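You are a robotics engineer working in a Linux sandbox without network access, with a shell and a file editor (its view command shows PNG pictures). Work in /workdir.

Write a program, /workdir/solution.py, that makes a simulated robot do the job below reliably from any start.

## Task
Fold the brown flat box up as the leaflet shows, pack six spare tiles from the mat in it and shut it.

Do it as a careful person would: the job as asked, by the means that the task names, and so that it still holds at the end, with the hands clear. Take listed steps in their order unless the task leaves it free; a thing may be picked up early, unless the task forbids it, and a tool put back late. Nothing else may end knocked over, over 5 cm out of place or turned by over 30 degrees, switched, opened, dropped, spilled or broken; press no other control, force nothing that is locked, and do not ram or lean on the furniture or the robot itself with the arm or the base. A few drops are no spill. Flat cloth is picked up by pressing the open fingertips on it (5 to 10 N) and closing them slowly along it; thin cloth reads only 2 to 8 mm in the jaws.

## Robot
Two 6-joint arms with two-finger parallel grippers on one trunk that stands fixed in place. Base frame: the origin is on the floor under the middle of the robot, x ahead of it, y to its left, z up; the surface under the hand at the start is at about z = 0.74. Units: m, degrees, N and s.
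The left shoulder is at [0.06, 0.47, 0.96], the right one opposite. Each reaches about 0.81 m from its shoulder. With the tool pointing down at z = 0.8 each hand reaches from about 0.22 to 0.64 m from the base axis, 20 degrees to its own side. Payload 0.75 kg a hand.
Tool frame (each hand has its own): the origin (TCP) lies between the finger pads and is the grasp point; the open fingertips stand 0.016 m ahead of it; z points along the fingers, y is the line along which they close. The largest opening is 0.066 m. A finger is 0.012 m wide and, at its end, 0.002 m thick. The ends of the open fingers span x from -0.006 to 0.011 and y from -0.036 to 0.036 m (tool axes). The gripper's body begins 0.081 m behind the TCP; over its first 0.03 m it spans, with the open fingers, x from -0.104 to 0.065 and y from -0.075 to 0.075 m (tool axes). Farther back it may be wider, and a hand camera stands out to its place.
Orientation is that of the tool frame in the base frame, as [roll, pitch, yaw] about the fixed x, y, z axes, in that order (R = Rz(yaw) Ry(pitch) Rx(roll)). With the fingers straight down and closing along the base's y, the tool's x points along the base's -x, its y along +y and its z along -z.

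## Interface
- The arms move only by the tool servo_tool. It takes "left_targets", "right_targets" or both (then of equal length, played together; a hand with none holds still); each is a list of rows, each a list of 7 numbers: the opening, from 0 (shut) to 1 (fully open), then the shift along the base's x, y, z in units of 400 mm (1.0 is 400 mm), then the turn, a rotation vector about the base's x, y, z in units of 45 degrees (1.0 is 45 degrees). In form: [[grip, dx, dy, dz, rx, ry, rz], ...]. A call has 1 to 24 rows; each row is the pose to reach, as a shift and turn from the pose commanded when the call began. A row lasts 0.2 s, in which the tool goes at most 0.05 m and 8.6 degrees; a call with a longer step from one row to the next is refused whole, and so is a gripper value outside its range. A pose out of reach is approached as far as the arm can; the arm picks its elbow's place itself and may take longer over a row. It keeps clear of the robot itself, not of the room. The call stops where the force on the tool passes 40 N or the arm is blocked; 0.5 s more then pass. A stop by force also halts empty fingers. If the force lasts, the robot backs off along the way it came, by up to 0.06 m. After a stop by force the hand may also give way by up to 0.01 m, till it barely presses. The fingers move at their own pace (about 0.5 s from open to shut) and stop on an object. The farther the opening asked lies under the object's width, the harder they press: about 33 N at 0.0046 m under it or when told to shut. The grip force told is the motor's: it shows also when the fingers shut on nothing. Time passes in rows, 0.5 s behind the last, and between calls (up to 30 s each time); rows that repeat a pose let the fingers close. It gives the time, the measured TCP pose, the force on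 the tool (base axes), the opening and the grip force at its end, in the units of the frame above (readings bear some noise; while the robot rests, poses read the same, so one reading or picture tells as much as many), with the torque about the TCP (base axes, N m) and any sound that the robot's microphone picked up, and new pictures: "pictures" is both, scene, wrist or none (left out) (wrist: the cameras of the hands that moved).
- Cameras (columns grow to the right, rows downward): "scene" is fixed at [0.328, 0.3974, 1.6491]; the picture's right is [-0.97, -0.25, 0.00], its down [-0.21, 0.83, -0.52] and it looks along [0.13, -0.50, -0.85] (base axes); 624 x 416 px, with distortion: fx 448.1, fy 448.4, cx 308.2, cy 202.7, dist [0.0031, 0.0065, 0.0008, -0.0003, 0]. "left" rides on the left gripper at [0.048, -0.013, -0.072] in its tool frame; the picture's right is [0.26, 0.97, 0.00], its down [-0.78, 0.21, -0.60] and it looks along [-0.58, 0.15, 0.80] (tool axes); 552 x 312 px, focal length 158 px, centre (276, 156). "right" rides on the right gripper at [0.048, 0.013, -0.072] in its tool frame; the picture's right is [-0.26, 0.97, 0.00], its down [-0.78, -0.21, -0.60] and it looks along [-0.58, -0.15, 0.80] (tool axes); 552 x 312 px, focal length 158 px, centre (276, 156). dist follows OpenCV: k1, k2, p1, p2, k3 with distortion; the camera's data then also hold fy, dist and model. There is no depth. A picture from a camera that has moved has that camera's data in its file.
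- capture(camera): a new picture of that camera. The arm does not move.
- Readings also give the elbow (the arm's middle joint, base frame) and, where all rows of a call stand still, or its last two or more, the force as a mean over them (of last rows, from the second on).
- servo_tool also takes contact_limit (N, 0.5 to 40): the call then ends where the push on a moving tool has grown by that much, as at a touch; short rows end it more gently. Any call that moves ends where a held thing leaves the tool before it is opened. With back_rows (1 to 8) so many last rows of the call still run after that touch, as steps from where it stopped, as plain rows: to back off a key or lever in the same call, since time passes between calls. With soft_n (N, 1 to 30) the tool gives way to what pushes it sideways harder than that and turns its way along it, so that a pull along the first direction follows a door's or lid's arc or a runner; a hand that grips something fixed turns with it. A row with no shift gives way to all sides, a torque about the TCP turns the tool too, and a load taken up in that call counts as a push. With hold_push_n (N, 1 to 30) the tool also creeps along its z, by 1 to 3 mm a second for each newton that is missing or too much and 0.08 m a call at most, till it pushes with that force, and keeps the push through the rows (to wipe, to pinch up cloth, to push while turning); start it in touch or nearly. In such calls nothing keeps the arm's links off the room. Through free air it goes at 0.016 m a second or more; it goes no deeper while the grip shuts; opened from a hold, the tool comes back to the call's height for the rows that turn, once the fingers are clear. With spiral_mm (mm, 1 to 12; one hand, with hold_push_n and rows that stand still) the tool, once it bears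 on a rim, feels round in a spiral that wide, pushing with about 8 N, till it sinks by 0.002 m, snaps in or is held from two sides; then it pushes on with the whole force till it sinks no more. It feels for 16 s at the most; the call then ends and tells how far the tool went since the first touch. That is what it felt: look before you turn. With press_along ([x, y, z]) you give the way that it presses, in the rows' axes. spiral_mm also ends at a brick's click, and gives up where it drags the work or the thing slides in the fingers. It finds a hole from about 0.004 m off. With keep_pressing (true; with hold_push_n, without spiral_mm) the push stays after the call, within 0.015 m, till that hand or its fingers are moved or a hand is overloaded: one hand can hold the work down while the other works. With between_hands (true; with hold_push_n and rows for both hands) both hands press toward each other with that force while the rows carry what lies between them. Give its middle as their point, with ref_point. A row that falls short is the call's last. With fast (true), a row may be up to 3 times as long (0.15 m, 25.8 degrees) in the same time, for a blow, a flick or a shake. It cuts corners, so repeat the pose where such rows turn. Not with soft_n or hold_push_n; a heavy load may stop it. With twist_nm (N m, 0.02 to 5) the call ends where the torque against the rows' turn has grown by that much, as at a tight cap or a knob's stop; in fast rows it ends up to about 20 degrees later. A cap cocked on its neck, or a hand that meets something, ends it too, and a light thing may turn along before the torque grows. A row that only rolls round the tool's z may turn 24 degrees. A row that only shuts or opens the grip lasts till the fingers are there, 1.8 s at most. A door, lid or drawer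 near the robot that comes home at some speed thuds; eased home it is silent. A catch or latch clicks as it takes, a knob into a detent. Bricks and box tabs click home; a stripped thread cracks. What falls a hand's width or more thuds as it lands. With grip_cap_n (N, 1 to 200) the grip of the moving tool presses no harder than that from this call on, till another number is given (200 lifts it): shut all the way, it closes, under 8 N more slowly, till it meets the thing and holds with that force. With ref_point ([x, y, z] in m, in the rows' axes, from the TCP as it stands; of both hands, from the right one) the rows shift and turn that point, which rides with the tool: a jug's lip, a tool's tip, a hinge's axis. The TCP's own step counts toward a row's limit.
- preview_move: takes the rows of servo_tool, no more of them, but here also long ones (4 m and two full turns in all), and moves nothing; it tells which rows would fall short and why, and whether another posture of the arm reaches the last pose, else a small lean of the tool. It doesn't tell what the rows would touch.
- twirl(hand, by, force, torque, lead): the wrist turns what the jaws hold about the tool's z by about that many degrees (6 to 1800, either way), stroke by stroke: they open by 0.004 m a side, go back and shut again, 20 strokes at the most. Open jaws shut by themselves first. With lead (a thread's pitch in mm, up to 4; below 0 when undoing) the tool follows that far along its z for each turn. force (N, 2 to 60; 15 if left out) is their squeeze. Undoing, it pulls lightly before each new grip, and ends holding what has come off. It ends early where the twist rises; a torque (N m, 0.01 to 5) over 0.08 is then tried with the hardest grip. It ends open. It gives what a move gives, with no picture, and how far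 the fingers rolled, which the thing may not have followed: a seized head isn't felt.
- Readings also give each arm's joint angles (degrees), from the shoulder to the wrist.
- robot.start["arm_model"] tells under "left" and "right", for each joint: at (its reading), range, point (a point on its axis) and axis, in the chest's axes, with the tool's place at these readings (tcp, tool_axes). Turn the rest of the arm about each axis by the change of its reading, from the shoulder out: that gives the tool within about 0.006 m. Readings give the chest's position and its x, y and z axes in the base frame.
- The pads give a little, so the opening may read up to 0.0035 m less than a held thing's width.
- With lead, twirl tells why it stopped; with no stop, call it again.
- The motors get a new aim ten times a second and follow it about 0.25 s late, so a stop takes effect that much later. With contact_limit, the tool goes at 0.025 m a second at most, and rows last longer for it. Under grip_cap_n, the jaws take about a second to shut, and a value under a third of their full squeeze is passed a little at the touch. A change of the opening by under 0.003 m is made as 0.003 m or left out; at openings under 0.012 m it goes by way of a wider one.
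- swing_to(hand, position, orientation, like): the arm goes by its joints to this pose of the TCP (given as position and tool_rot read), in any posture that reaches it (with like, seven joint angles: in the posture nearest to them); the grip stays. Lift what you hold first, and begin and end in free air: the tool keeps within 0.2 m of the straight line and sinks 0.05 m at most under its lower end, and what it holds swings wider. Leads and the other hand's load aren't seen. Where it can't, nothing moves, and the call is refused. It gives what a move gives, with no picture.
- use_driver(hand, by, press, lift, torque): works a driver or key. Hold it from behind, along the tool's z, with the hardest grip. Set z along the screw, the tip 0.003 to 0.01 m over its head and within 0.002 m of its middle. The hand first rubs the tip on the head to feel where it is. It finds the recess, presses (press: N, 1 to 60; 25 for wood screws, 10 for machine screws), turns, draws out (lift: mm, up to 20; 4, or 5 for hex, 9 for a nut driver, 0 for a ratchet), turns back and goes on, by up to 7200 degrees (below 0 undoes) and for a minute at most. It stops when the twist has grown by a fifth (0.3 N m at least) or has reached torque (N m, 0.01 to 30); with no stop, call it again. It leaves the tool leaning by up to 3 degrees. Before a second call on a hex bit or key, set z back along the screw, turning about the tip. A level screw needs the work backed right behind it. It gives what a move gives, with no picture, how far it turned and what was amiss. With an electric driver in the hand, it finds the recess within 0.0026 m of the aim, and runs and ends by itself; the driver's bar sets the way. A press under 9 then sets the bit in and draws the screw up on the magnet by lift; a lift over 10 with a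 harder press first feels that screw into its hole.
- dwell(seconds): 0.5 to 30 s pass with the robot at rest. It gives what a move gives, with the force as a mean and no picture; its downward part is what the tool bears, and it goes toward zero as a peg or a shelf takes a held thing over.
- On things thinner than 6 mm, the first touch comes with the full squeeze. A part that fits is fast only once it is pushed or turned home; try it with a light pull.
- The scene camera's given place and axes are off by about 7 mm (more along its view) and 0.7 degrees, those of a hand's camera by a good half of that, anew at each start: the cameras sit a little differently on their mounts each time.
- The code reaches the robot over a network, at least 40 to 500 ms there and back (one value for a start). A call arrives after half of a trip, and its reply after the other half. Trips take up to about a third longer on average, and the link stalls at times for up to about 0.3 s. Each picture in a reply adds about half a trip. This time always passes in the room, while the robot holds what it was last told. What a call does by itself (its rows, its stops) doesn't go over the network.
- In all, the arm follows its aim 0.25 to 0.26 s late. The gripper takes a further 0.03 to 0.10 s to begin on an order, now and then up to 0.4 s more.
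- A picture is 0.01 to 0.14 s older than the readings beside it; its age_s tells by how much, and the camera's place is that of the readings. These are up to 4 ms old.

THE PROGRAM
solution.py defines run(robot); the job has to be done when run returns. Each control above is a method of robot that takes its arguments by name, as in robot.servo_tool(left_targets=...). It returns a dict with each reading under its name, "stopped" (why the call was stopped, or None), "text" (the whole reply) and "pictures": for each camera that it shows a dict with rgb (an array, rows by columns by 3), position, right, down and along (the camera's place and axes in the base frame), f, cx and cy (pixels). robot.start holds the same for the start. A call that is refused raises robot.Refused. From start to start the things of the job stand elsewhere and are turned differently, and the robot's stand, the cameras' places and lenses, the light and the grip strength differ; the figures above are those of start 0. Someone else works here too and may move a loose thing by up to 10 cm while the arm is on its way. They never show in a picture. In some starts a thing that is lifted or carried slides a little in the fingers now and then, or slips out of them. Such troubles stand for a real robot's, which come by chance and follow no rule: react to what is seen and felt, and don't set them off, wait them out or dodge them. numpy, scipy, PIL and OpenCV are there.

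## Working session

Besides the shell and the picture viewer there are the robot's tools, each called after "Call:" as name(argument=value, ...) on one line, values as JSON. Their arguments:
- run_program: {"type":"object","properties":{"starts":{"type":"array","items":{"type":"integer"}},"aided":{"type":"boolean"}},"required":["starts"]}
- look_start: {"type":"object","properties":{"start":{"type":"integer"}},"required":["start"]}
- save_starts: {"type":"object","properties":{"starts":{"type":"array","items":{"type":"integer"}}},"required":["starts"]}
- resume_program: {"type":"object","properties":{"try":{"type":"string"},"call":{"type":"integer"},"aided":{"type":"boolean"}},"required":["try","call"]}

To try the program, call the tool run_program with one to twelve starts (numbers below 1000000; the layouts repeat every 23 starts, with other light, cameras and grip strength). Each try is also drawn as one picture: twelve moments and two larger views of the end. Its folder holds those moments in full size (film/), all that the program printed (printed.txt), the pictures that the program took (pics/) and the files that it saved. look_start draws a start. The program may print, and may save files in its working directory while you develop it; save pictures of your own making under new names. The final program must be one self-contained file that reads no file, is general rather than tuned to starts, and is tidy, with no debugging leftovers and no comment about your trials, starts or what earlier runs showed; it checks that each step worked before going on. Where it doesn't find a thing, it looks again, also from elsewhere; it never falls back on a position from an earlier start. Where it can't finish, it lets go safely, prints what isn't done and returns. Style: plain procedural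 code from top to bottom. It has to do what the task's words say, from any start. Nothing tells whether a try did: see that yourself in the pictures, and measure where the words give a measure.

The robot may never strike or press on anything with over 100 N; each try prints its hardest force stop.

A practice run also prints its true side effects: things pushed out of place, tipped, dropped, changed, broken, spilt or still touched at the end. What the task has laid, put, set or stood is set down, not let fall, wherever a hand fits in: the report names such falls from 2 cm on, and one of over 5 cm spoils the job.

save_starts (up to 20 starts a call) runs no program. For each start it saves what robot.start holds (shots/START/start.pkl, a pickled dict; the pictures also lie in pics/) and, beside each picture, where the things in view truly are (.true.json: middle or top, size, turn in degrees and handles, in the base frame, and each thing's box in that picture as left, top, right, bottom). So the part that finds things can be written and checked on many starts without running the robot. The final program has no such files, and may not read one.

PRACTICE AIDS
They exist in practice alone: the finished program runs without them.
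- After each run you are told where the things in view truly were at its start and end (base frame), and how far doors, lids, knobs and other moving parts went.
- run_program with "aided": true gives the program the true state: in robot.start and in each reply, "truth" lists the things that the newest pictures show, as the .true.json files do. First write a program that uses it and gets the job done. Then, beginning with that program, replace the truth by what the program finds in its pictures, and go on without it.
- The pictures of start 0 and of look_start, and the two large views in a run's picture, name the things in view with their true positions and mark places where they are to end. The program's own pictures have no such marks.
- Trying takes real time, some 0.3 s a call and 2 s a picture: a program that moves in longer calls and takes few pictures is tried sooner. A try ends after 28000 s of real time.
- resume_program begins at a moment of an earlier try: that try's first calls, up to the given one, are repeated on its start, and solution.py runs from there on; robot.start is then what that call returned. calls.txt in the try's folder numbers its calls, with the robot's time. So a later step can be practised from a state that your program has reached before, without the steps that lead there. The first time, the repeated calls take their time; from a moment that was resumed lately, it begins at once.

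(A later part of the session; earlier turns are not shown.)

```bash
cd /workdir && cat src/c_job.py
```

```text
# ---------------------------------------------------------------- poses and looks
CAMERA_SIDE = (1, -1)
HOOK = ('rim', 'inner')
WORK = (412, -210, 207)
FRONT_WORK = (388, -205, 210)
ROLL_WORK = (384, -202, 203)


def tool_pose(point, z, y, at=TIP):
    """The hand's pose with its point at on this point, its fingers along z and closing along y."""
    z = unit(z)
    y = unit(np.asarray(y, float) - z * (z @ y))
    R = np.c_[np.cross(y, z), y, z]
    return frame(np.asarray(point, float) - R @ at, R)


def hinge_frame(rig, name):
    """Origin on the middle of the hinge, x along the flap as it lies flat, z up from the panel that carries it."""
    parent, at, axis, _ = PANELS[name]
    out = np.array([-axis[1], axis[0], 0.0])
    return box_pose(rig) @ panel_frames(fold_angles(rig))[parent] @ frame([*at, 0], np.c_[out, np.cross([0, 0, 1], out), [0, 0, 1]])


def across(x, z, axis, flip, gap=0, y=0, skew=0):
    """A hand that closes across a hinge, in the hinge's frame: inner fingertip at x, y, z; at axis 90 upright, over 90 leaning inward."""
    a = np.radians(axis)
    closing = flip * np.array([-np.sin(a), 0, np.cos(a)])
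    return tool_pose([x, y, z], turn(closing * flip * skew) @ [-np.cos(a), 0, -np.sin(a)], closing, TIP + [0, flip * gap / 2, 0])


def fingertip(rig, hand, side=0):
    return apply(true_pose(rig, hand), TIP + [0, side * rig.arms[hand].gap / 2, 0])


def angle_of(rig, name):
    return rig.state[SLOT[name]]


def inspect(rig, hand, shift=3, twist=1.5, guesses=({},), least=0.5, tested=(), **folds):
    """Looks at the box, which may have moved by about this much, with a hand's camera."""
    for name, spread in folds.items():
        doubt(rig, name, spread)
    for scale in (1, 3):
        doubt(rig, 'box', [scale * shift, scale * shift, 0, 0, 0, scale * twist])
        trials = best_of(rig, guesses, {hand: look(rig, hand)}, least, tested)
        if trials:
            return trials
    raise Unfinished('the box was lost from sight')


def shared(hinges, angle):
    return {name: angle / len(hinges) for name in hinges}


def bend_of(rig, hinges):
    return sum(angle_of(rig, name) for name in hinges)


def vantage(rig, hand, hinges, angles, tried):
    """A pose near the hand's present one from which its camera tells best at which of these angles a flap stands.
    It does not lie past the lid's end, where other things may stand."""
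    arm, now = rig.arms[hand], aimed_pose(rig, hand)
    picture, clear = arm.view
    shapes = [[panel_frames({**fold_angles(rig), **shared(hinges, angle + more)}) for more in (0, 6)] for angle in angles]
    places = [(frames, *piece_places(frames), piece_places(further)[0]) for frames, further in shapes]

    def worth(T):
        view, values = np.linalg.inv(T @ rig.mounts[hand]) @ box_pose(rig), []
        eye, pixels = np.linalg.inv(view)[:3, 3], lambda points: np.clip(project(picture, apply(view, points)), -99, 999)
        for frames, middle, way, up, further in places:
            at = pixels(middle)
            seen = sample(clear, at) * ~hidden(middle, eye, frames)
            along, shift = pixels(middle + way) - at, pixels(further) - at
            swept = np.abs(along[:, 0] * shift[:, 1] - along[:, 1] * shift[:, 0])
            telling = np.minimum(swept / (np.linalg.norm(along, axis=1) + 1e-9), 2.5)
            slant = ((eye - middle) * up).sum(1) / np.linalg.norm(eye - middle, axis=1)
            contrast = np.where(slant < -0.15, 1.5, np.where(slant < 0.15, 0.6, 1))
            values.append((seen * telling * contrast).sum() + 0.1 * min(seen.sum(), 90))
        return min(values) + np.mean(values)

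    steps, low = range(-105, 106, 35), TABLE + 68 - apply(now, TIP)[2]
    poses = [moved(now, [x, y, low + z]) for x in steps for y in steps for z in (0, 40)]
    poses = [T for T in poses if apply(np.linalg.inv(box_pose(rig)) @ T, TIP)[1] < 270]
    for T in sorted(poses, key=worth, reverse=True):
        q, miss = inverse(arm, T, arm.aim)
        untried = all(np.linalg.norm(T[:3, 3] - U[:3, 3]) > 60 for U in tried)
        if miss < 1 and untried and crowding(rig, hand, [q], FULL_GAP) < 30 and strain(arm, [T], q) < 0.6:
            return T
    return now


def measure(rig, hand, hinges, angles, likely, **folds):
    """Finds near which of these angles a flap stands, looking from other places till one angle stands out.
    An angle under the likely one needs more evidence."""
    guesses = [{name: (part, 5) for name, part in shared(hinges, angle).items()} for angle in angles]
    grid, tried = np.arange(-3.0, max(angles) + 20), []
    votes = -np.clip((likely - grid) / 4, 0, 7)
    for _ in range(3):
        tried.append(vantage(rig, hand, hinges, angles, tried))
        travel(rig, hand, tried[-1], FULL_GAP)
        trials = inspect(rig, hand, 4, 2.5, guesses, tested=hinges, **folds)
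        merits = np.array([merit - ((grid - sum(state[SLOT[name]] for name in hinges)) / 4) ** 2 for merit, state, _ in trials])
        votes = votes + np.maximum(merits.max(0), max(merit for merit, *_ in trials) - 5)
        best = votes.argmax()
        _, rig.state, rig.cov = trials[merits[:, best].argmax()]
        if votes[best] - votes[np.abs(grid - grid[best]) > 12].max() > 4:
            break
    if abs(bend_of(rig, hinges) - grid[best]) > 6:
        for name, part in shared(hinges, grid[best]).items():
            believe(rig, name, part, 4)
    note(rig, hand, 'measured %s %.0f (%d looks)' % (hinges[0], bend_of(rig, hinges), len(tried)))  #dev
    return bend_of(rig, hinges)


def park(rig, hand):
    travel(rig, hand, frame([370, 260, 1000] if hand == 'left' else [300, -400, 950], DOWN), FULL_GAP)


def find_box(rig, reach, twist):
    """Searches this far around where the box was, and this far turned: with the scene camera, then from above with a hand's."""
    middle, yaws = rig.state[SLOT['box'][:2]].copy(), rig.state[SLOT['box'][5]] + np.arange(-twist, twist, 3.0)
    scene = look(rig, 'scene')
    spots = likely_spots(rig, 'scene', scene, middle, reach, yaws) + [rig.state[SLOT['box']][[0, 1, 5]]]
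    for x, y in (spots[0][:2], (420, -100), (420, -280), (340, -180)):
        travel(rig, 'right', frame([np.clip(x, 320, 450), np.clip(y, -330, -90), 960], DOWN), FULL_GAP)
        above = look(rig, 'right')
        guesses = [{'box': ([x, y, TABLE, 0, 0, yaw], [14, 14, 0.3, 0.03, 0.03, 2.5]), **shape}
                   for x, y, yaw in spots + likely_spots(rig, 'right', above, middle, reach, yaws) for shape in rig.shapes]
        if best_of(rig, guesses, {'right': above, 'scene': scene}):
            return inspect(rig, 'right')
    raise Unfinished('the box is not in sight')


def place(rig, hand, T, gap=None):
    go(rig, hand, T, gap)
    settle(rig, hand, T)


def insist(rig, goals, extra, within=2.5, rounds=6):
    """Under a light load, commands the hands beyond their goals, each (pose, opening), till the tips are there."""
    for _ in range(rounds):
        glide(rig, {hand: [(moved(T, extra[hand]), gap)] for hand, (T, gap) in goals.items()}, pace=(5, 4))
        misses = {hand: apply(T, TIP) - fingertip(rig, hand) for hand, (T, _) in goals.items()}
        print('   miss', {k: v@box_pose(rig)[:3,:3] for k,v in misses.items()}, {k: v@box_pose(rig)[:3,:3] for k,v in extra.items()})  #dev
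        if max(np.linalg.norm(miss) for miss in misses.values()) < within:
            return
        for hand, miss in misses.items():
            extra[hand] = np.clip(extra[hand] + miss, -22, 22)


def lead(rig, hand, keys, extra=(0, 0, 0)):
    """Takes the fingertips through keys against a light load. Returns how far the command lies beyond them."""
    extra = {hand: np.array(extra, float)}
    for key in keys:
        insist(rig, {hand: key}, extra, 3.2, 3)
        look2(rig, ['right']); note(rig, hand, 'lean')  #dev
    return extra[hand]


def easiest(rig, hand, options, path):
    """The option whose path suits the arm best; of the easy ones, the first."""
    return min(options, key=lambda option: max(0.3, strain(rig.arms[hand], path(option))))


# ---------------------------------------------------------------- sliding the box
def carry_along(rig, before, after):
    """The box has gone along with a hand."""
    B = after @ np.linalg.inv(before) @ box_pose(rig)
    slot = SLOT['box']
    rig.state[slot[:2]] = B[:2, 3]
    rig.state[slot[5]] += rotvec(after[:3, :3] @ before[:3, :3].T)[2]


def flat_pose(spot):
    return frame([spot[0], spot[1], TABLE], turn([0, 0, spot[2]]))


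def way_to(rig, goal):
    now = rig.state[SLOT['box']][[0, 1, 5]]
    way = np.array(goal, float) - now
    way[2] = (way[2] + 180) % 360 - 180
    return now, way


def clear_of_mat(rig, spot):
    """This spot for the box, shifted to the right as far as the front flap needs while it lies flat."""
    if bend_of(rig, HOOK) > 15 or unsure(rig, 'front'):
        return spot
    picture, xs, ys = look(rig, 'scene'), np.arange(240, 600, 4.0), np.arange(-100, 60, 4.0)
    top = from_above(rig, 'scene', picture, redness(picture), xs, ys, MAT_TOP)
    mat = np.argwhere(cv2.erode((top[..., 0] * top[..., 1] < -0.13).astype(np.uint8), np.ones((2, 2)))) * 4 + (xs[0], ys[0])
    shift = next((shift for shift in range(0, 48, 4) if (np.linalg.norm(mat - spot[:2] + (0, shift), axis=1) < 205).sum() < 3), 48)
    print('shift', shift)  #dev
    return spot[0], spot[1] - shift, *spot[2:]


def drag_box(rig, goal):
    """Presses two fingertips on the base and drags the blank, unturned, till its middle is at goal."""
    for _ in range(4):
        now, way = way_to(rig, [*goal, 0])
        if np.linalg.norm(way[:2]) < 45:
            return
        grip = easiest(rig, 'right', [tool_pose([0, 0, THICK], [0, 0, -1], turn([0, 0, a]) @ [1, 0, 0]) for a in range(0, 360, 90)],
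                       lambda G: [box_pose(rig) @ G, moved(box_pose(rig) @ G, [*way[:2], 0])])
        travel(rig, 'right', moved(box_pose(rig) @ grip, [0, 0, 70]), 66)
        inspect(rig, 'right')
        start, push = box_pose(rig) @ grip, {'right': ([0, 0, -10], TIP)}
        place(rig, 'right', moved(start, [0, 0, 6]))
        go(rig, 'right', start, push=push, rest=1)
        before, end = true_pose(rig, 'right'), moved(start, [*way_to(rig, [*goal, 0])[1][:2], 0])
        go(rig, 'right', end, pace=(10, 4), push=push)
        carry_along(rig, before, true_pose(rig, 'right'))
        go(rig, 'right', moved(end, [0, 0, 70]))
        inspect(rig, 'right', 3 + 0.05 * np.linalg.norm(way[:2]), 3)
        note(rig, 'right', 'dragged')  #dev
    raise Unfinished('the blank would not slide to its place')


def turning_spot(rig):
    """Where the blank can be turned to its working pose without its lid sweeping into things."""
    _, y, yaw = rig.state[SLOT['box']][[0, 1, 5]]
    return clear_of_mat(rig, (340, np.clip(y, -270, -200)) if yaw % 360 > 240 else WORK[:2])


def move_box(rig, goal, side='sideR'):
    """Pinches a raised side and slides the box to goal: x, y and yaw."""
    goal = clear_of_mat(rig, goal)
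    for slack in (1, 1, 1.5, 2.5):
        now, way = way_to(rig, goal)
        if np.linalg.norm(way[:2]) < 10 * slack and abs(way[2]) < 4 * slack:
            return
        via = [(*spot, yaw) for spot in [turning_spot(rig)] for yaw in (now[2], 235)] if now[2] % 360 > 240 else []
        spots = [now + way_to(rig, spot)[1] for spot in (*via, goal)]
        grip = easiest(rig, 'right', [tool_pose([*PANELS[side][1], 25 if rig.packed else 15], [0, 0, -1], [flip, 0, 0]) for flip in CAMERA_SIDE],
                       lambda G: [flat_pose(spot) @ G for spot in (now, *spots)])
        travel(rig, 'right', moved(box_pose(rig) @ grip, [0, 0, 55]), 62)
        inspect(rig, 'right')
        place(rig, 'right', box_pose(rig) @ grip)
        glide(rig, {'right': [(box_pose(rig) @ grip, gap) for gap in (45, 30, 15, 0)]}, rest=2, grip_cap_n=20)
        before, spots = true_pose(rig, 'right'), [way_to(rig, goal)[0]] + spots
        path = [a + (b - a) * part for a, b in zip(spots, spots[1:]) for part in np.linspace(0, 1, 2 + int(abs(b[2] - a[2]) / 15))[1:]]
        glide(rig, {'right': [(flat_pose(spot) @ grip, 0) for spot in path]}, pace=(10, 4))
        carry_along(rig, before, true_pose(rig, 'right'))
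        end = flat_pose(path[-1]) @ grip
        glide(rig, {'right': [(end, 20), (end, 40), (end, 62), (end, 62), (moved(end, [0, 0, 55]), 62)]})
        inspect(rig, 'right', 5, 4, **{side: 1 if bend_of(rig, HOOK) < 165 else 0})
        note(rig, 'right', 'moved')  #dev
    raise Unfinished('the box would not slide to its place')


# ---------------------------------------------------------------- holding the box
def hold_down(rig, hand, spot, lean):
    """Presses the shut fingertips on the flat card at spot, the hand leaning toward the lid by so many degrees."""
    along = turn([-lean, 0, 0]) @ [0, 0, -1]
    grip = easiest(rig, hand, [tool_pose([*spot, THICK], along, closing) for closing in ([1, 0, 0], [-1, 0, 0], [0, 1, 0], [0, -1, 0])],
                   lambda G: [box_pose(rig) @ G])
    travel(rig, hand, moved(box_pose(rig) @ grip, [0, 0, 65]), FULL_GAP)
    inspect(rig, hand)
    go(rig, hand, aimed_pose(rig, hand), 0, rest=2, grip_cap_n=20)
    place(rig, hand, moved(box_pose(rig) @ grip, [0, 0, 6]))
    go(rig, hand, box_pose(rig) @ grip, push={hand: ([0, 0, -10], TIP)}, rest=1)


def let_go(rig, hand, gap=None, rise=70):
    if gap is not None:
        go(rig, hand, aimed_pose(rig, hand), gap, rest=3)
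    go(rig, hand, moved(aimed_pose(rig, hand), [0, 0, rise]))


# ---------------------------------------------------------------- creases
STEEP = 134
# A crease springs back whole from a bend of up to ELASTIC, and keeps this share of what goes beyond.
ELASTIC, KEPT = 11.6, 0.585


def lever(rig, tool, keys, pace=(5, 3), **options):
    """Goes through keys of (axis, expected gap, opening asked)
    while the right hand's inner fingertip presses on the card inside the hinge."""
    arm, (flip, skew) = rig.arms['right'], tool.stance
    poses = [(tool.hinge @ across(-tool.inset, 1.5, axis, flip, gap, skew=skew * max(0, axis - 95) / 37), asked) for axis, gap, asked in keys]
    glide(rig, {'right': poses}, pace=pace, rest=1, push={'right': (tool.hinge[:3, :3] @ tool.push, TIP + [0, flip * arm.gap / 2, 0])}, **options)
    felt = arm.force @ tool.hinge[:3, :3]
    tool.push = tool.push + 0.6 * (felt - np.clip(felt, [-8, -8, tool.press - 3], [13, 8, tool.press + 3]))


def jaw_gap(inset, length, axis, angle):
    """The opening at which the jaws hold a flap at this angle."""
    a, b = np.radians(axis), np.radians(angle)
    return np.where(b < a, inset * np.sin(a) + length * np.sin(np.minimum(a - b, np.pi / 2)) + 2, inset * np.sin(b) / np.cos(b - a))


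def take_edge(rig, tool, axis, span):
    """Sets the fingertips down on either side of a hinge and shuts them on the flap's edge."""
    tool.push, tool.press, wide = np.array([0, 0, -10.0]), 18, min(FULL_GAP, span + 12)
    lever(rig, tool, [(axis, wide, wide)], grip_cap_n=9)
< truncated lines 298-305 >
...e[0], FULL_GAP))


def level_axis(span):
    """The lean at which one fingertip is on the card and the other just touches the table."""
    return 89.6 - np.degrees(THICK / span)


def break_crease(rig, tool, axis, clamp):
    """Keeps the edge clamped and tips it up, a little at a time, past the point where the crease gives. Returns the lean reached."""
    arm, tool.press = rig.arms['right'], 26
    tool.push += [0, 0, -6]
    lever(rig, tool, [(axis + 1, arm.gap, arm.gap - 3)])
    asked = arm.gap - clamp / 2.4 - 1.5
    for axis in axis + 1 + 4 * np.arange(1, 6):
        lever(rig, tool, [(axis - 4, arm.gap, asked), (axis, arm.gap, asked)], grip_cap_n=clamp)
        note(rig, 'right', 'tipped')  #dev
    return axis


def fold_over(rig, tool, axis, least):
    """Leans the hand and shuts the jaws step by step on the edge, down to this opening. Returns the lean reached."""
    arm, tool.press = rig.arms['right'], 24
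    for _ in range(12):
        axis, gap = min(STEEP, axis + 9), arm.gap
        asked = max(least, gap - 11) if axis == STEEP else min(gap - 6, max(least, gap - 11))
        lever(rig, tool, [(axis, max(0, gap - 3), asked)], grip_cap_n=9)
        note(rig, 'right', 'lean')  #dev
        if arm.gap < 2 or (axis == STEEP and gap - arm.gap < 2):
            break
    return axis


def lever_path(hinge, stance):
    return [hinge @ across(-20, 0, axis, stance[0], 40, skew=stance[1] * (axis - 95) / 37) for axis in (90, STEEP)]


def lever_stance(rig, name):
    return easiest(rig, 'right', [(flip, skew) for skew in (0, 20, -20) for flip in CAMERA_SIDE], lambda s: lever_path(hinge_frame(rig, name), s))


def crease_flap(rig, hinges, length, wanted, slack, clamp=14):
    """With one fingertip inside a hinge and the other at the flap's edge, levers the flap up, stroke by stroke,
    till the jaws can shut on it and fold it so far over that it comes to rest at the wanted angle."""
    name, stance, aim = hinges[0], lever_stance(rig, hinges[0]), wanted
    pose = lambda inset, z, axis=90: hinge_frame(rig, name) @ across(-inset, z, axis, stance[0], FULL_GAP)
    angles = range(0, wanted + 26, 11)
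    travel(rig, 'right', pose(12, 70), FULL_GAP)
    inspect(rig, 'right')
    angle = bend_of(rig, hinges) and measure(rig, 'right', hinges, angles, bend_of(rig, hinges) - 6)
    for _ in range(8):
        if angle > wanted - slack:
            return
        reach = aim / KEPT + ELASTIC * len(hinges)
        last_inset = max(24, (length * np.sin(np.radians(reach - STEEP)) + 3) / np.sin(np.radians(STEEP)))
        inset = min(last_inset, FULL_GAP - 5 - length * np.cos(np.radians(angle)))
        axis = level_axis(inset + length) if angle < 8 else 89
        go(rig, 'right', pose(inset, 55, axis), FULL_GAP)
        place(rig, 'right', pose(inset, 20, axis))
        inspect(rig, 'right', 1, 0.5)
        place(rig, 'right', pose(inset, 7, axis))
        tool = SimpleNamespace(hinge=hinge_frame(rig, name), stance=stance, inset=inset)
        believe(rig, name, max(angle_of(rig, name), 10), UNKNOWN)
        try:
            take_edge(rig, tool, axis, inset + length * np.cos(np.radians(angle)))
            if angle < 14:
                axis = break_crease(rig, tool, axis, clamp)
            least = float(jaw_gap(inset, length, STEEP, reach)) - 3 if reach < STEEP else 0
            leave_edge(rig, tool, fold_over(rig, tool, axis, least))
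        except Unfinished:
            print('   STOPPED', rig.robot.n)  #dev
            go(rig, 'right', moved(true_pose(rig, 'right'), [0, 0, 8]), min(FULL_GAP, rig.arms['right'].gap + 12), rest=2)
            go(rig, 'right', pose(inset, 12), FULL_GAP, pace=(6, 4))
        go(rig, 'right', pose(inset, 55))
        angle = measure(rig, 'right', hinges, angles, min(angle + 14, wanted - 8))
        if angle < 8:
            clamp += 2
        if inset == last_inset and angle > min(60, wanted - 14):
            aim += 0.6 * (wanted - angle)
    raise Unfinished('the %s would not take a crease' % name)


def at_ear(name, roll, z, flip):
    """The hand on an ear that is rolled in this far, in the box's frame."""
    sx, sy = (1 if name[-1] == 'R' else -1), (1 if name[0] == 'b' else -1)
    hinge = frame([sx * 101.5, sy * 70.7, z], turn([0, 0, sx * sy * roll]))
    return hinge @ tool_pose([0, sy * 39, 0], [0, 0, -1], [flip, 0, 0])


def crease_ear(rig, name):
    """Pinches an ear from above near its end and rolls it in so far that it comes to rest square to its side."""
    pose, top = lambda roll, z, flip: box_pose(rig) @ at_ear(name, roll, z, flip), 163
    look_again = lambda likely: measure(rig, 'right', [name], range(0, 90, 14), likely, **{PANELS[name][0]: 2})
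    if unsure(rig, name):
        travel(rig, 'right', pose(45, 75, 1), FULL_GAP)
        look_again(0)
    for _ in range(3):
        if angle_of(rig, name) > 78:
            return
        flip = easiest(rig, 'right', CAMERA_SIDE, lambda f: [pose(roll, 25, f) for roll in np.linspace(0, top, 5)])
        start = max(0, angle_of(rig, name))
        travel(rig, 'right', pose(start, 70, flip), 50)
        inspect(rig, 'right')
        place(rig, 'right', pose(start, 25, flip))
        believe(rig, name, 84, UNKNOWN)
        glide(rig, {'right': [(pose(start, 25, flip), gap) for gap in (30, 15, 0)]}, rest=2, grip_cap_n=25)
        note(rig, 'right', 'pinched')  #dev
        glide(rig, {'right': [(pose(roll, 25, flip), 0) for roll in np.linspace(start, top, 12)[1:]]}, pace=(10, 7), rest=1)
        note(rig, 'right', 'rolled')  #dev
        held = pinching(rig, 'right')
        release = (145, 0), (125, 0), (105, 0), (88, 0), (88, 25), (88, 50)
        glide(rig, {'right': [(pose(roll, 25, flip), gap) for roll, gap in release]}, pace=(10, 7), rest=1)
        go(rig, 'right', pose(88, 75, flip))
        look_again(80 if held else start)
    raise Unfinished('an ear would not take a crease')


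def crease_ears(rig, side, x):
    """The left hand holds the blank down while the right creases the two ears of a side."""
    park(rig, 'right')
    hold_down(rig, 'left', (x, -148), -38)
    for name in ('bear' + side, 'fear' + side):
        crease_ear(rig, name)
    let_go(rig, 'left')
    park(rig, 'left')


# ---------------------------------------------------------------- the front wall
def polar(radius, angle, centre=(0, 0)):
    return centre[0] + radius * np.cos(np.radians(angle)), centre[1] + radius * np.sin(np.radians(angle))


# Strokes of the left hand: keys of (x, z, axis, opening) for the lower fingertip in the hinge's frame.
REACH_UNDER = [(101, 7, 56, 66), (82, 8, 56, 66), (62, 13, 55, 66), (56, 18, 54, 50)]
LIFT = [(*polar(20, axis, polar(43, front)), axis, 0) for front, axis in ((0, 54), (16, 57), (32, 61), (48, 65), (62, 68))]
ROLL = [(100, 18, 56, 35), (74, 12, 55, 35), (54, 23, 54, 35), (37, 29, 54, 35), (23, 30, 54, 40), (13, 28, 54, 40), (8, 22, 54, 40), (6, 19, 54, 40)]
HOLDING_SPOT = (20, -10)
UNROLLED = dict(front=(45, UNKNOWN), rim=(58, 8), inner=(10, 8), fearL=(82, 2), fearR=(82, 2), sideL=(80, 3), sideR=(80, 3))
LAID_OVER = [dict(front=(front, 4), rim=(88, 3), inner=(98 - front, 3)) for front in (64, 74, 84)]
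ROLLED = dict(front=(89, 1), rim=(80, 4), inner=(100, 4), fearL=(90, 0.01), fearR=(90, 0.01), sideL=(89, 0.01), sideR=(89, 0.01))


def front_stroke(rig, keys, y):
    """The left hand's poses and openings for the keys of a stroke, at y along the front wall's hinge."""
    hinge = hinge_frame(rig, 'front')
    pose = lambda key, skew: hinge @ across(*key[:3], -1, -key[3], y=y, skew=skew)
    skew = easiest(rig, 'left', (0, 12, -12), lambda skew: [pose(key, skew) for key in (ROLL[0], ROLL[-1], LIFT[0], LIFT[-1])])
    return [(pose(key, skew), key[3]) for key in keys]


def pinching(rig, hand):
    return 1.2 < rig.arms[hand].gap < 6


def lift_front(rig):
    """While the right hand holds the base, the left pinches the raised inner wall and lifts the front wall by it."""
    stroke = lambda *keys: front_stroke(rig, keys, 0)
    hold_down(rig, 'right', HOLDING_SPOT, 31)
    travel(rig, 'left', *stroke((95, 55, 58, 66))[0])
    inspect(rig, 'left')
    place(rig, 'left', *stroke(REACH_UNDER[0])[0])
    extra = lead(rig, 'left', stroke(*REACH_UNDER[1:]))
    glide(rig, {'left': [(moved(T, extra), gap) for T, gap in stroke((*LIFT[0][:3], 25), LIFT[0])]}, rest=4, grip_cap_n=15)
    look2(rig, ['right']); note(rig, 'left', 'pinched')  #dev
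    if rig.arms['left'].gap > 1.2:
        believe(rig, 'front', 30, UNKNOWN)
        lead(rig, 'left', stroke(*LIFT[1:]), extra)
        look2(rig, ['right']); note(rig, 'left', 'lifted')  #dev
    lifted = pinching(rig, 'left')
    release = stroke(*[(*LIFT[2][:3], gap) for gap in (0, 20, 40, 40)], (85, 95, 61, 40))
    glide(rig, {'left': release[0 if lifted else 2:]}, pace=(10, 4))
    park(rig, 'left')
    let_go(rig, 'right')
    look2(rig, ['right']); note(rig, 'left', 'let go')  #dev
    return lifted


def raise_front(rig):
    """Creases the inner wall till the left hand can get under it, and lifts the front wall by it."""
    for count in range(4):
        move_box(rig, FRONT_WORK)
        if not unsure(rig, 'front'):
            crease_flap(rig, HOOK, 47.8, 38 + 8 * count, 16)
            move_box(rig, FRONT_WORK)
        if lift_front(rig):
            return
    raise Unfinished('the front wall would not rise')


def curl_hook(rig):
    """Pinches the inner wall and the rim down to their root, and curls them inward."""
    flip, skew = lever_stance(rig, 'front')

    def pose(front, axis, gap, out=0):
        x, z = polar(out, axis, polar(40, front))
        return hinge_frame(rig, 'front') @ across(x, z, axis, flip, skew=skew * max(0, axis - 95) / 37), gap

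    for axis in (75, 85, 70):
        travel(rig, 'right', *pose(23, axis, FULL_GAP, 72))
        inspect(rig, 'right')
        place(rig, 'right', *pose(23, axis, 56))
        glide(rig, {'right': [pose(23, axis, gap) for gap in (40, 25, 10, 0)]}, rest=4, grip_cap_n=28)
        look2(rig, ['right']); note(rig, 'right', 'deep')  #dev
        held = rig.arms['right'].gap > 1.2
        if held:
            glide(rig, {'right': [pose(*key, 0) for key in np.linspace((23, axis), (27, STEEP), 5)[1:]]}, pace=(6, 4), push={'right': ([0, 0, -7], TIP)}, rest=2)
            look2(rig, ['right']); note(rig, 'right', 'curled')  #dev
            held, axis = pinching(rig, 'right'), 110
            glide(rig, {'right': [pose(35, 122, 0), pose(40, axis, 0)]}, pace=(10, 4))
        glide(rig, {'right': [pose(40, axis, gap, out) for gap, out in ((20, 0), (40, 0), (40, 62))]}, pace=(10, 4))
        look2(rig, ['right']); note(rig, 'right', 'released')  #dev
        if held:
            return believe(rig, 'rim', 58, 8)
    raise Unfinished('the rim would not take a crease')


def assume(rig, shape):
    for name, belief in shape.items():
        believe(rig, name, *belief)


def roll_hook(rig, short):
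    """The left hand pushes the front wall up, lays the inner wall on the ears and keeps it there; the right holds on.
    A first stroke softens the crease, so that the second does not drag the ears inward."""
    stroke = lambda *keys: front_stroke(rig, [(max(x, ROLL[-1][0] + short), *rest) for x, *rest in keys], -50)
    hold_down(rig, 'right', HOLDING_SPOT, 31)
    travel(rig, 'left', *stroke((115, 55, 58, 66))[0])
    inspect(rig, 'left')
    place(rig, 'left', *stroke(ROLL[0])[0])
    lead(rig, 'left', stroke(*ROLL[1:-1]))
    glide(rig, {'left': stroke(*ROLL[-2:1:-1])}, pace=(8, 4))
    extra = lead(rig, 'left', stroke(*ROLL[3:]))
    glide(rig, {'left': [(moved(T, extra), gap) for T, gap in stroke(*[(*ROLL[-1][:3], gap) for gap in (30, 20)])]}, rest=3, grip_cap_n=10)
    look2(rig, ['right', 'left']); note(rig, 'left', 'gripping')  #dev
    assume(rig, dict(LAID_OVER[-1], sideL=(91, 0.01), sideR=(91, 0.01), fearL=(100, UNKNOWN), fearR=(100, UNKNOWN)))
    let_go(rig, 'right')


def squeeze_wall(rig, shapes=({},)):
    """The right hand comes down astride the front wall and squeezes the inner wall to it. Returns whether that lies close."""
    def pose(y, z, gap, lean=(0, 8)):
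        along = turn([*lean, 0]) @ [0, 0, -1]
        return box_pose(rig) @ tool_pose([55, y, z], along, [0, 1, 0], TIP - [0, gap / 2, 0]), gap

    arm = rig.arms['right']
    travel(rig, 'right', *pose(-95, 75, FULL_GAP))
    inspect(rig, 'right', 4, 2, shapes)
    outer, down = max(-46, apply(panel_frames(fold_angles(rig))['inner'], [0, -165, 0])[1]) - 60, {'right': ([0, 0, -2], TIP)}
    place(rig, 'right', *pose(outer, 56, 55))
    for y, z, gap in ((outer, 35, 55), (outer / 2 - 42, 26, 47), (-84, 16, 37), (-83, 4, 35)):
        go(rig, 'right', *pose(y, z, gap), pace=(6, 4), push=down, grip_cap_n=200)
        look2(rig, ['right']); note(rig, 'right', 'down')  #dev
        astride = fingertip(rig, 'right')[2] < TABLE + z + 10
        if not astride or arm.force[2] > 20:
            break
    astride = astride and z < 10
    if astride:
        glide(rig, {'right': [pose(-78, 4, gap) for gap in (28, 22, 16, 8, 0)]}, push=down, rest=3)
    look2(rig, ['right']); note(rig, 'right', 'squeezed')  #dev
    go(rig, 'left', aimed_pose(rig, 'left'), 50, rest=2)
    go(rig, 'left', aimed_pose(rig, 'left') @ frame([0, 0, -70]))
    park(rig, 'left')
    for _ in range(6):
        if astride and arm.gap > 9.5:
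            glide(rig, {'right': [pose(-78, 4, 0, (lean, -1)) for lean in (-8, -8, -8, 12, 12, 12, 0)]}, push=down, rest=2)
            look2(rig, ['right']); note(rig, 'right', 'rocked')  #dev
    close = astride and 5 < arm.gap <= 11
    let_go(rig, 'right', min(FULL_GAP, arm.gap + 24))
    return close


def fold_front(rig):
    """Rolls the inner wall over the ears and down into the box."""
    for short in (1, 4, 7, 2, 10):
        assume(rig, UNROLLED)
        move_box(rig, ROLL_WORK)
        roll_hook(rig, short)
        rolled = squeeze_wall(rig, LAID_OVER)
        assume(rig, ROLLED if rolled else UNROLLED)
        doubt(rig, 'box', [8, 8, 0, 0, 0, 3])
        if rolled:
            return
    raise Unfinished('the inner wall would not roll over')


def seat_tabs(rig):
    """Presses on the rim till the inner wall's tabs click into their slots."""
    pose = lambda z, flip: box_pose(rig) @ tool_pose([0, -69.5, z], [0, 0, -1], [flip, 0, 0])
    flip = easiest(rig, 'right', CAMERA_SIDE, lambda f: [pose(50, f)])
    for force in (16, 20, 24):
        travel(rig, 'right', pose(85, flip), FULL_GAP)
        inspect(rig, 'right', 5, 3)
        note(rig, 'right', 'above rim')  #dev
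        place(rig, 'right', pose(54, flip))
        go(rig, 'right', pose(46, flip), push={'right': ([0, 0, -force], TIP)}, rest=3)
        note(rig, 'right', 'pressed')  #dev
        go(rig, 'right', pose(85, flip))
        note(rig, 'right', 'let go')  #dev
        if rig.clicks >= 2:
            return assume(rig, dict(front=(89.5, 0.01), rim=(87, 0.01), inner=(93, 0.01)))
        squeeze_wall(rig)
    raise Unfinished('the tabs would not click into their slots')
```

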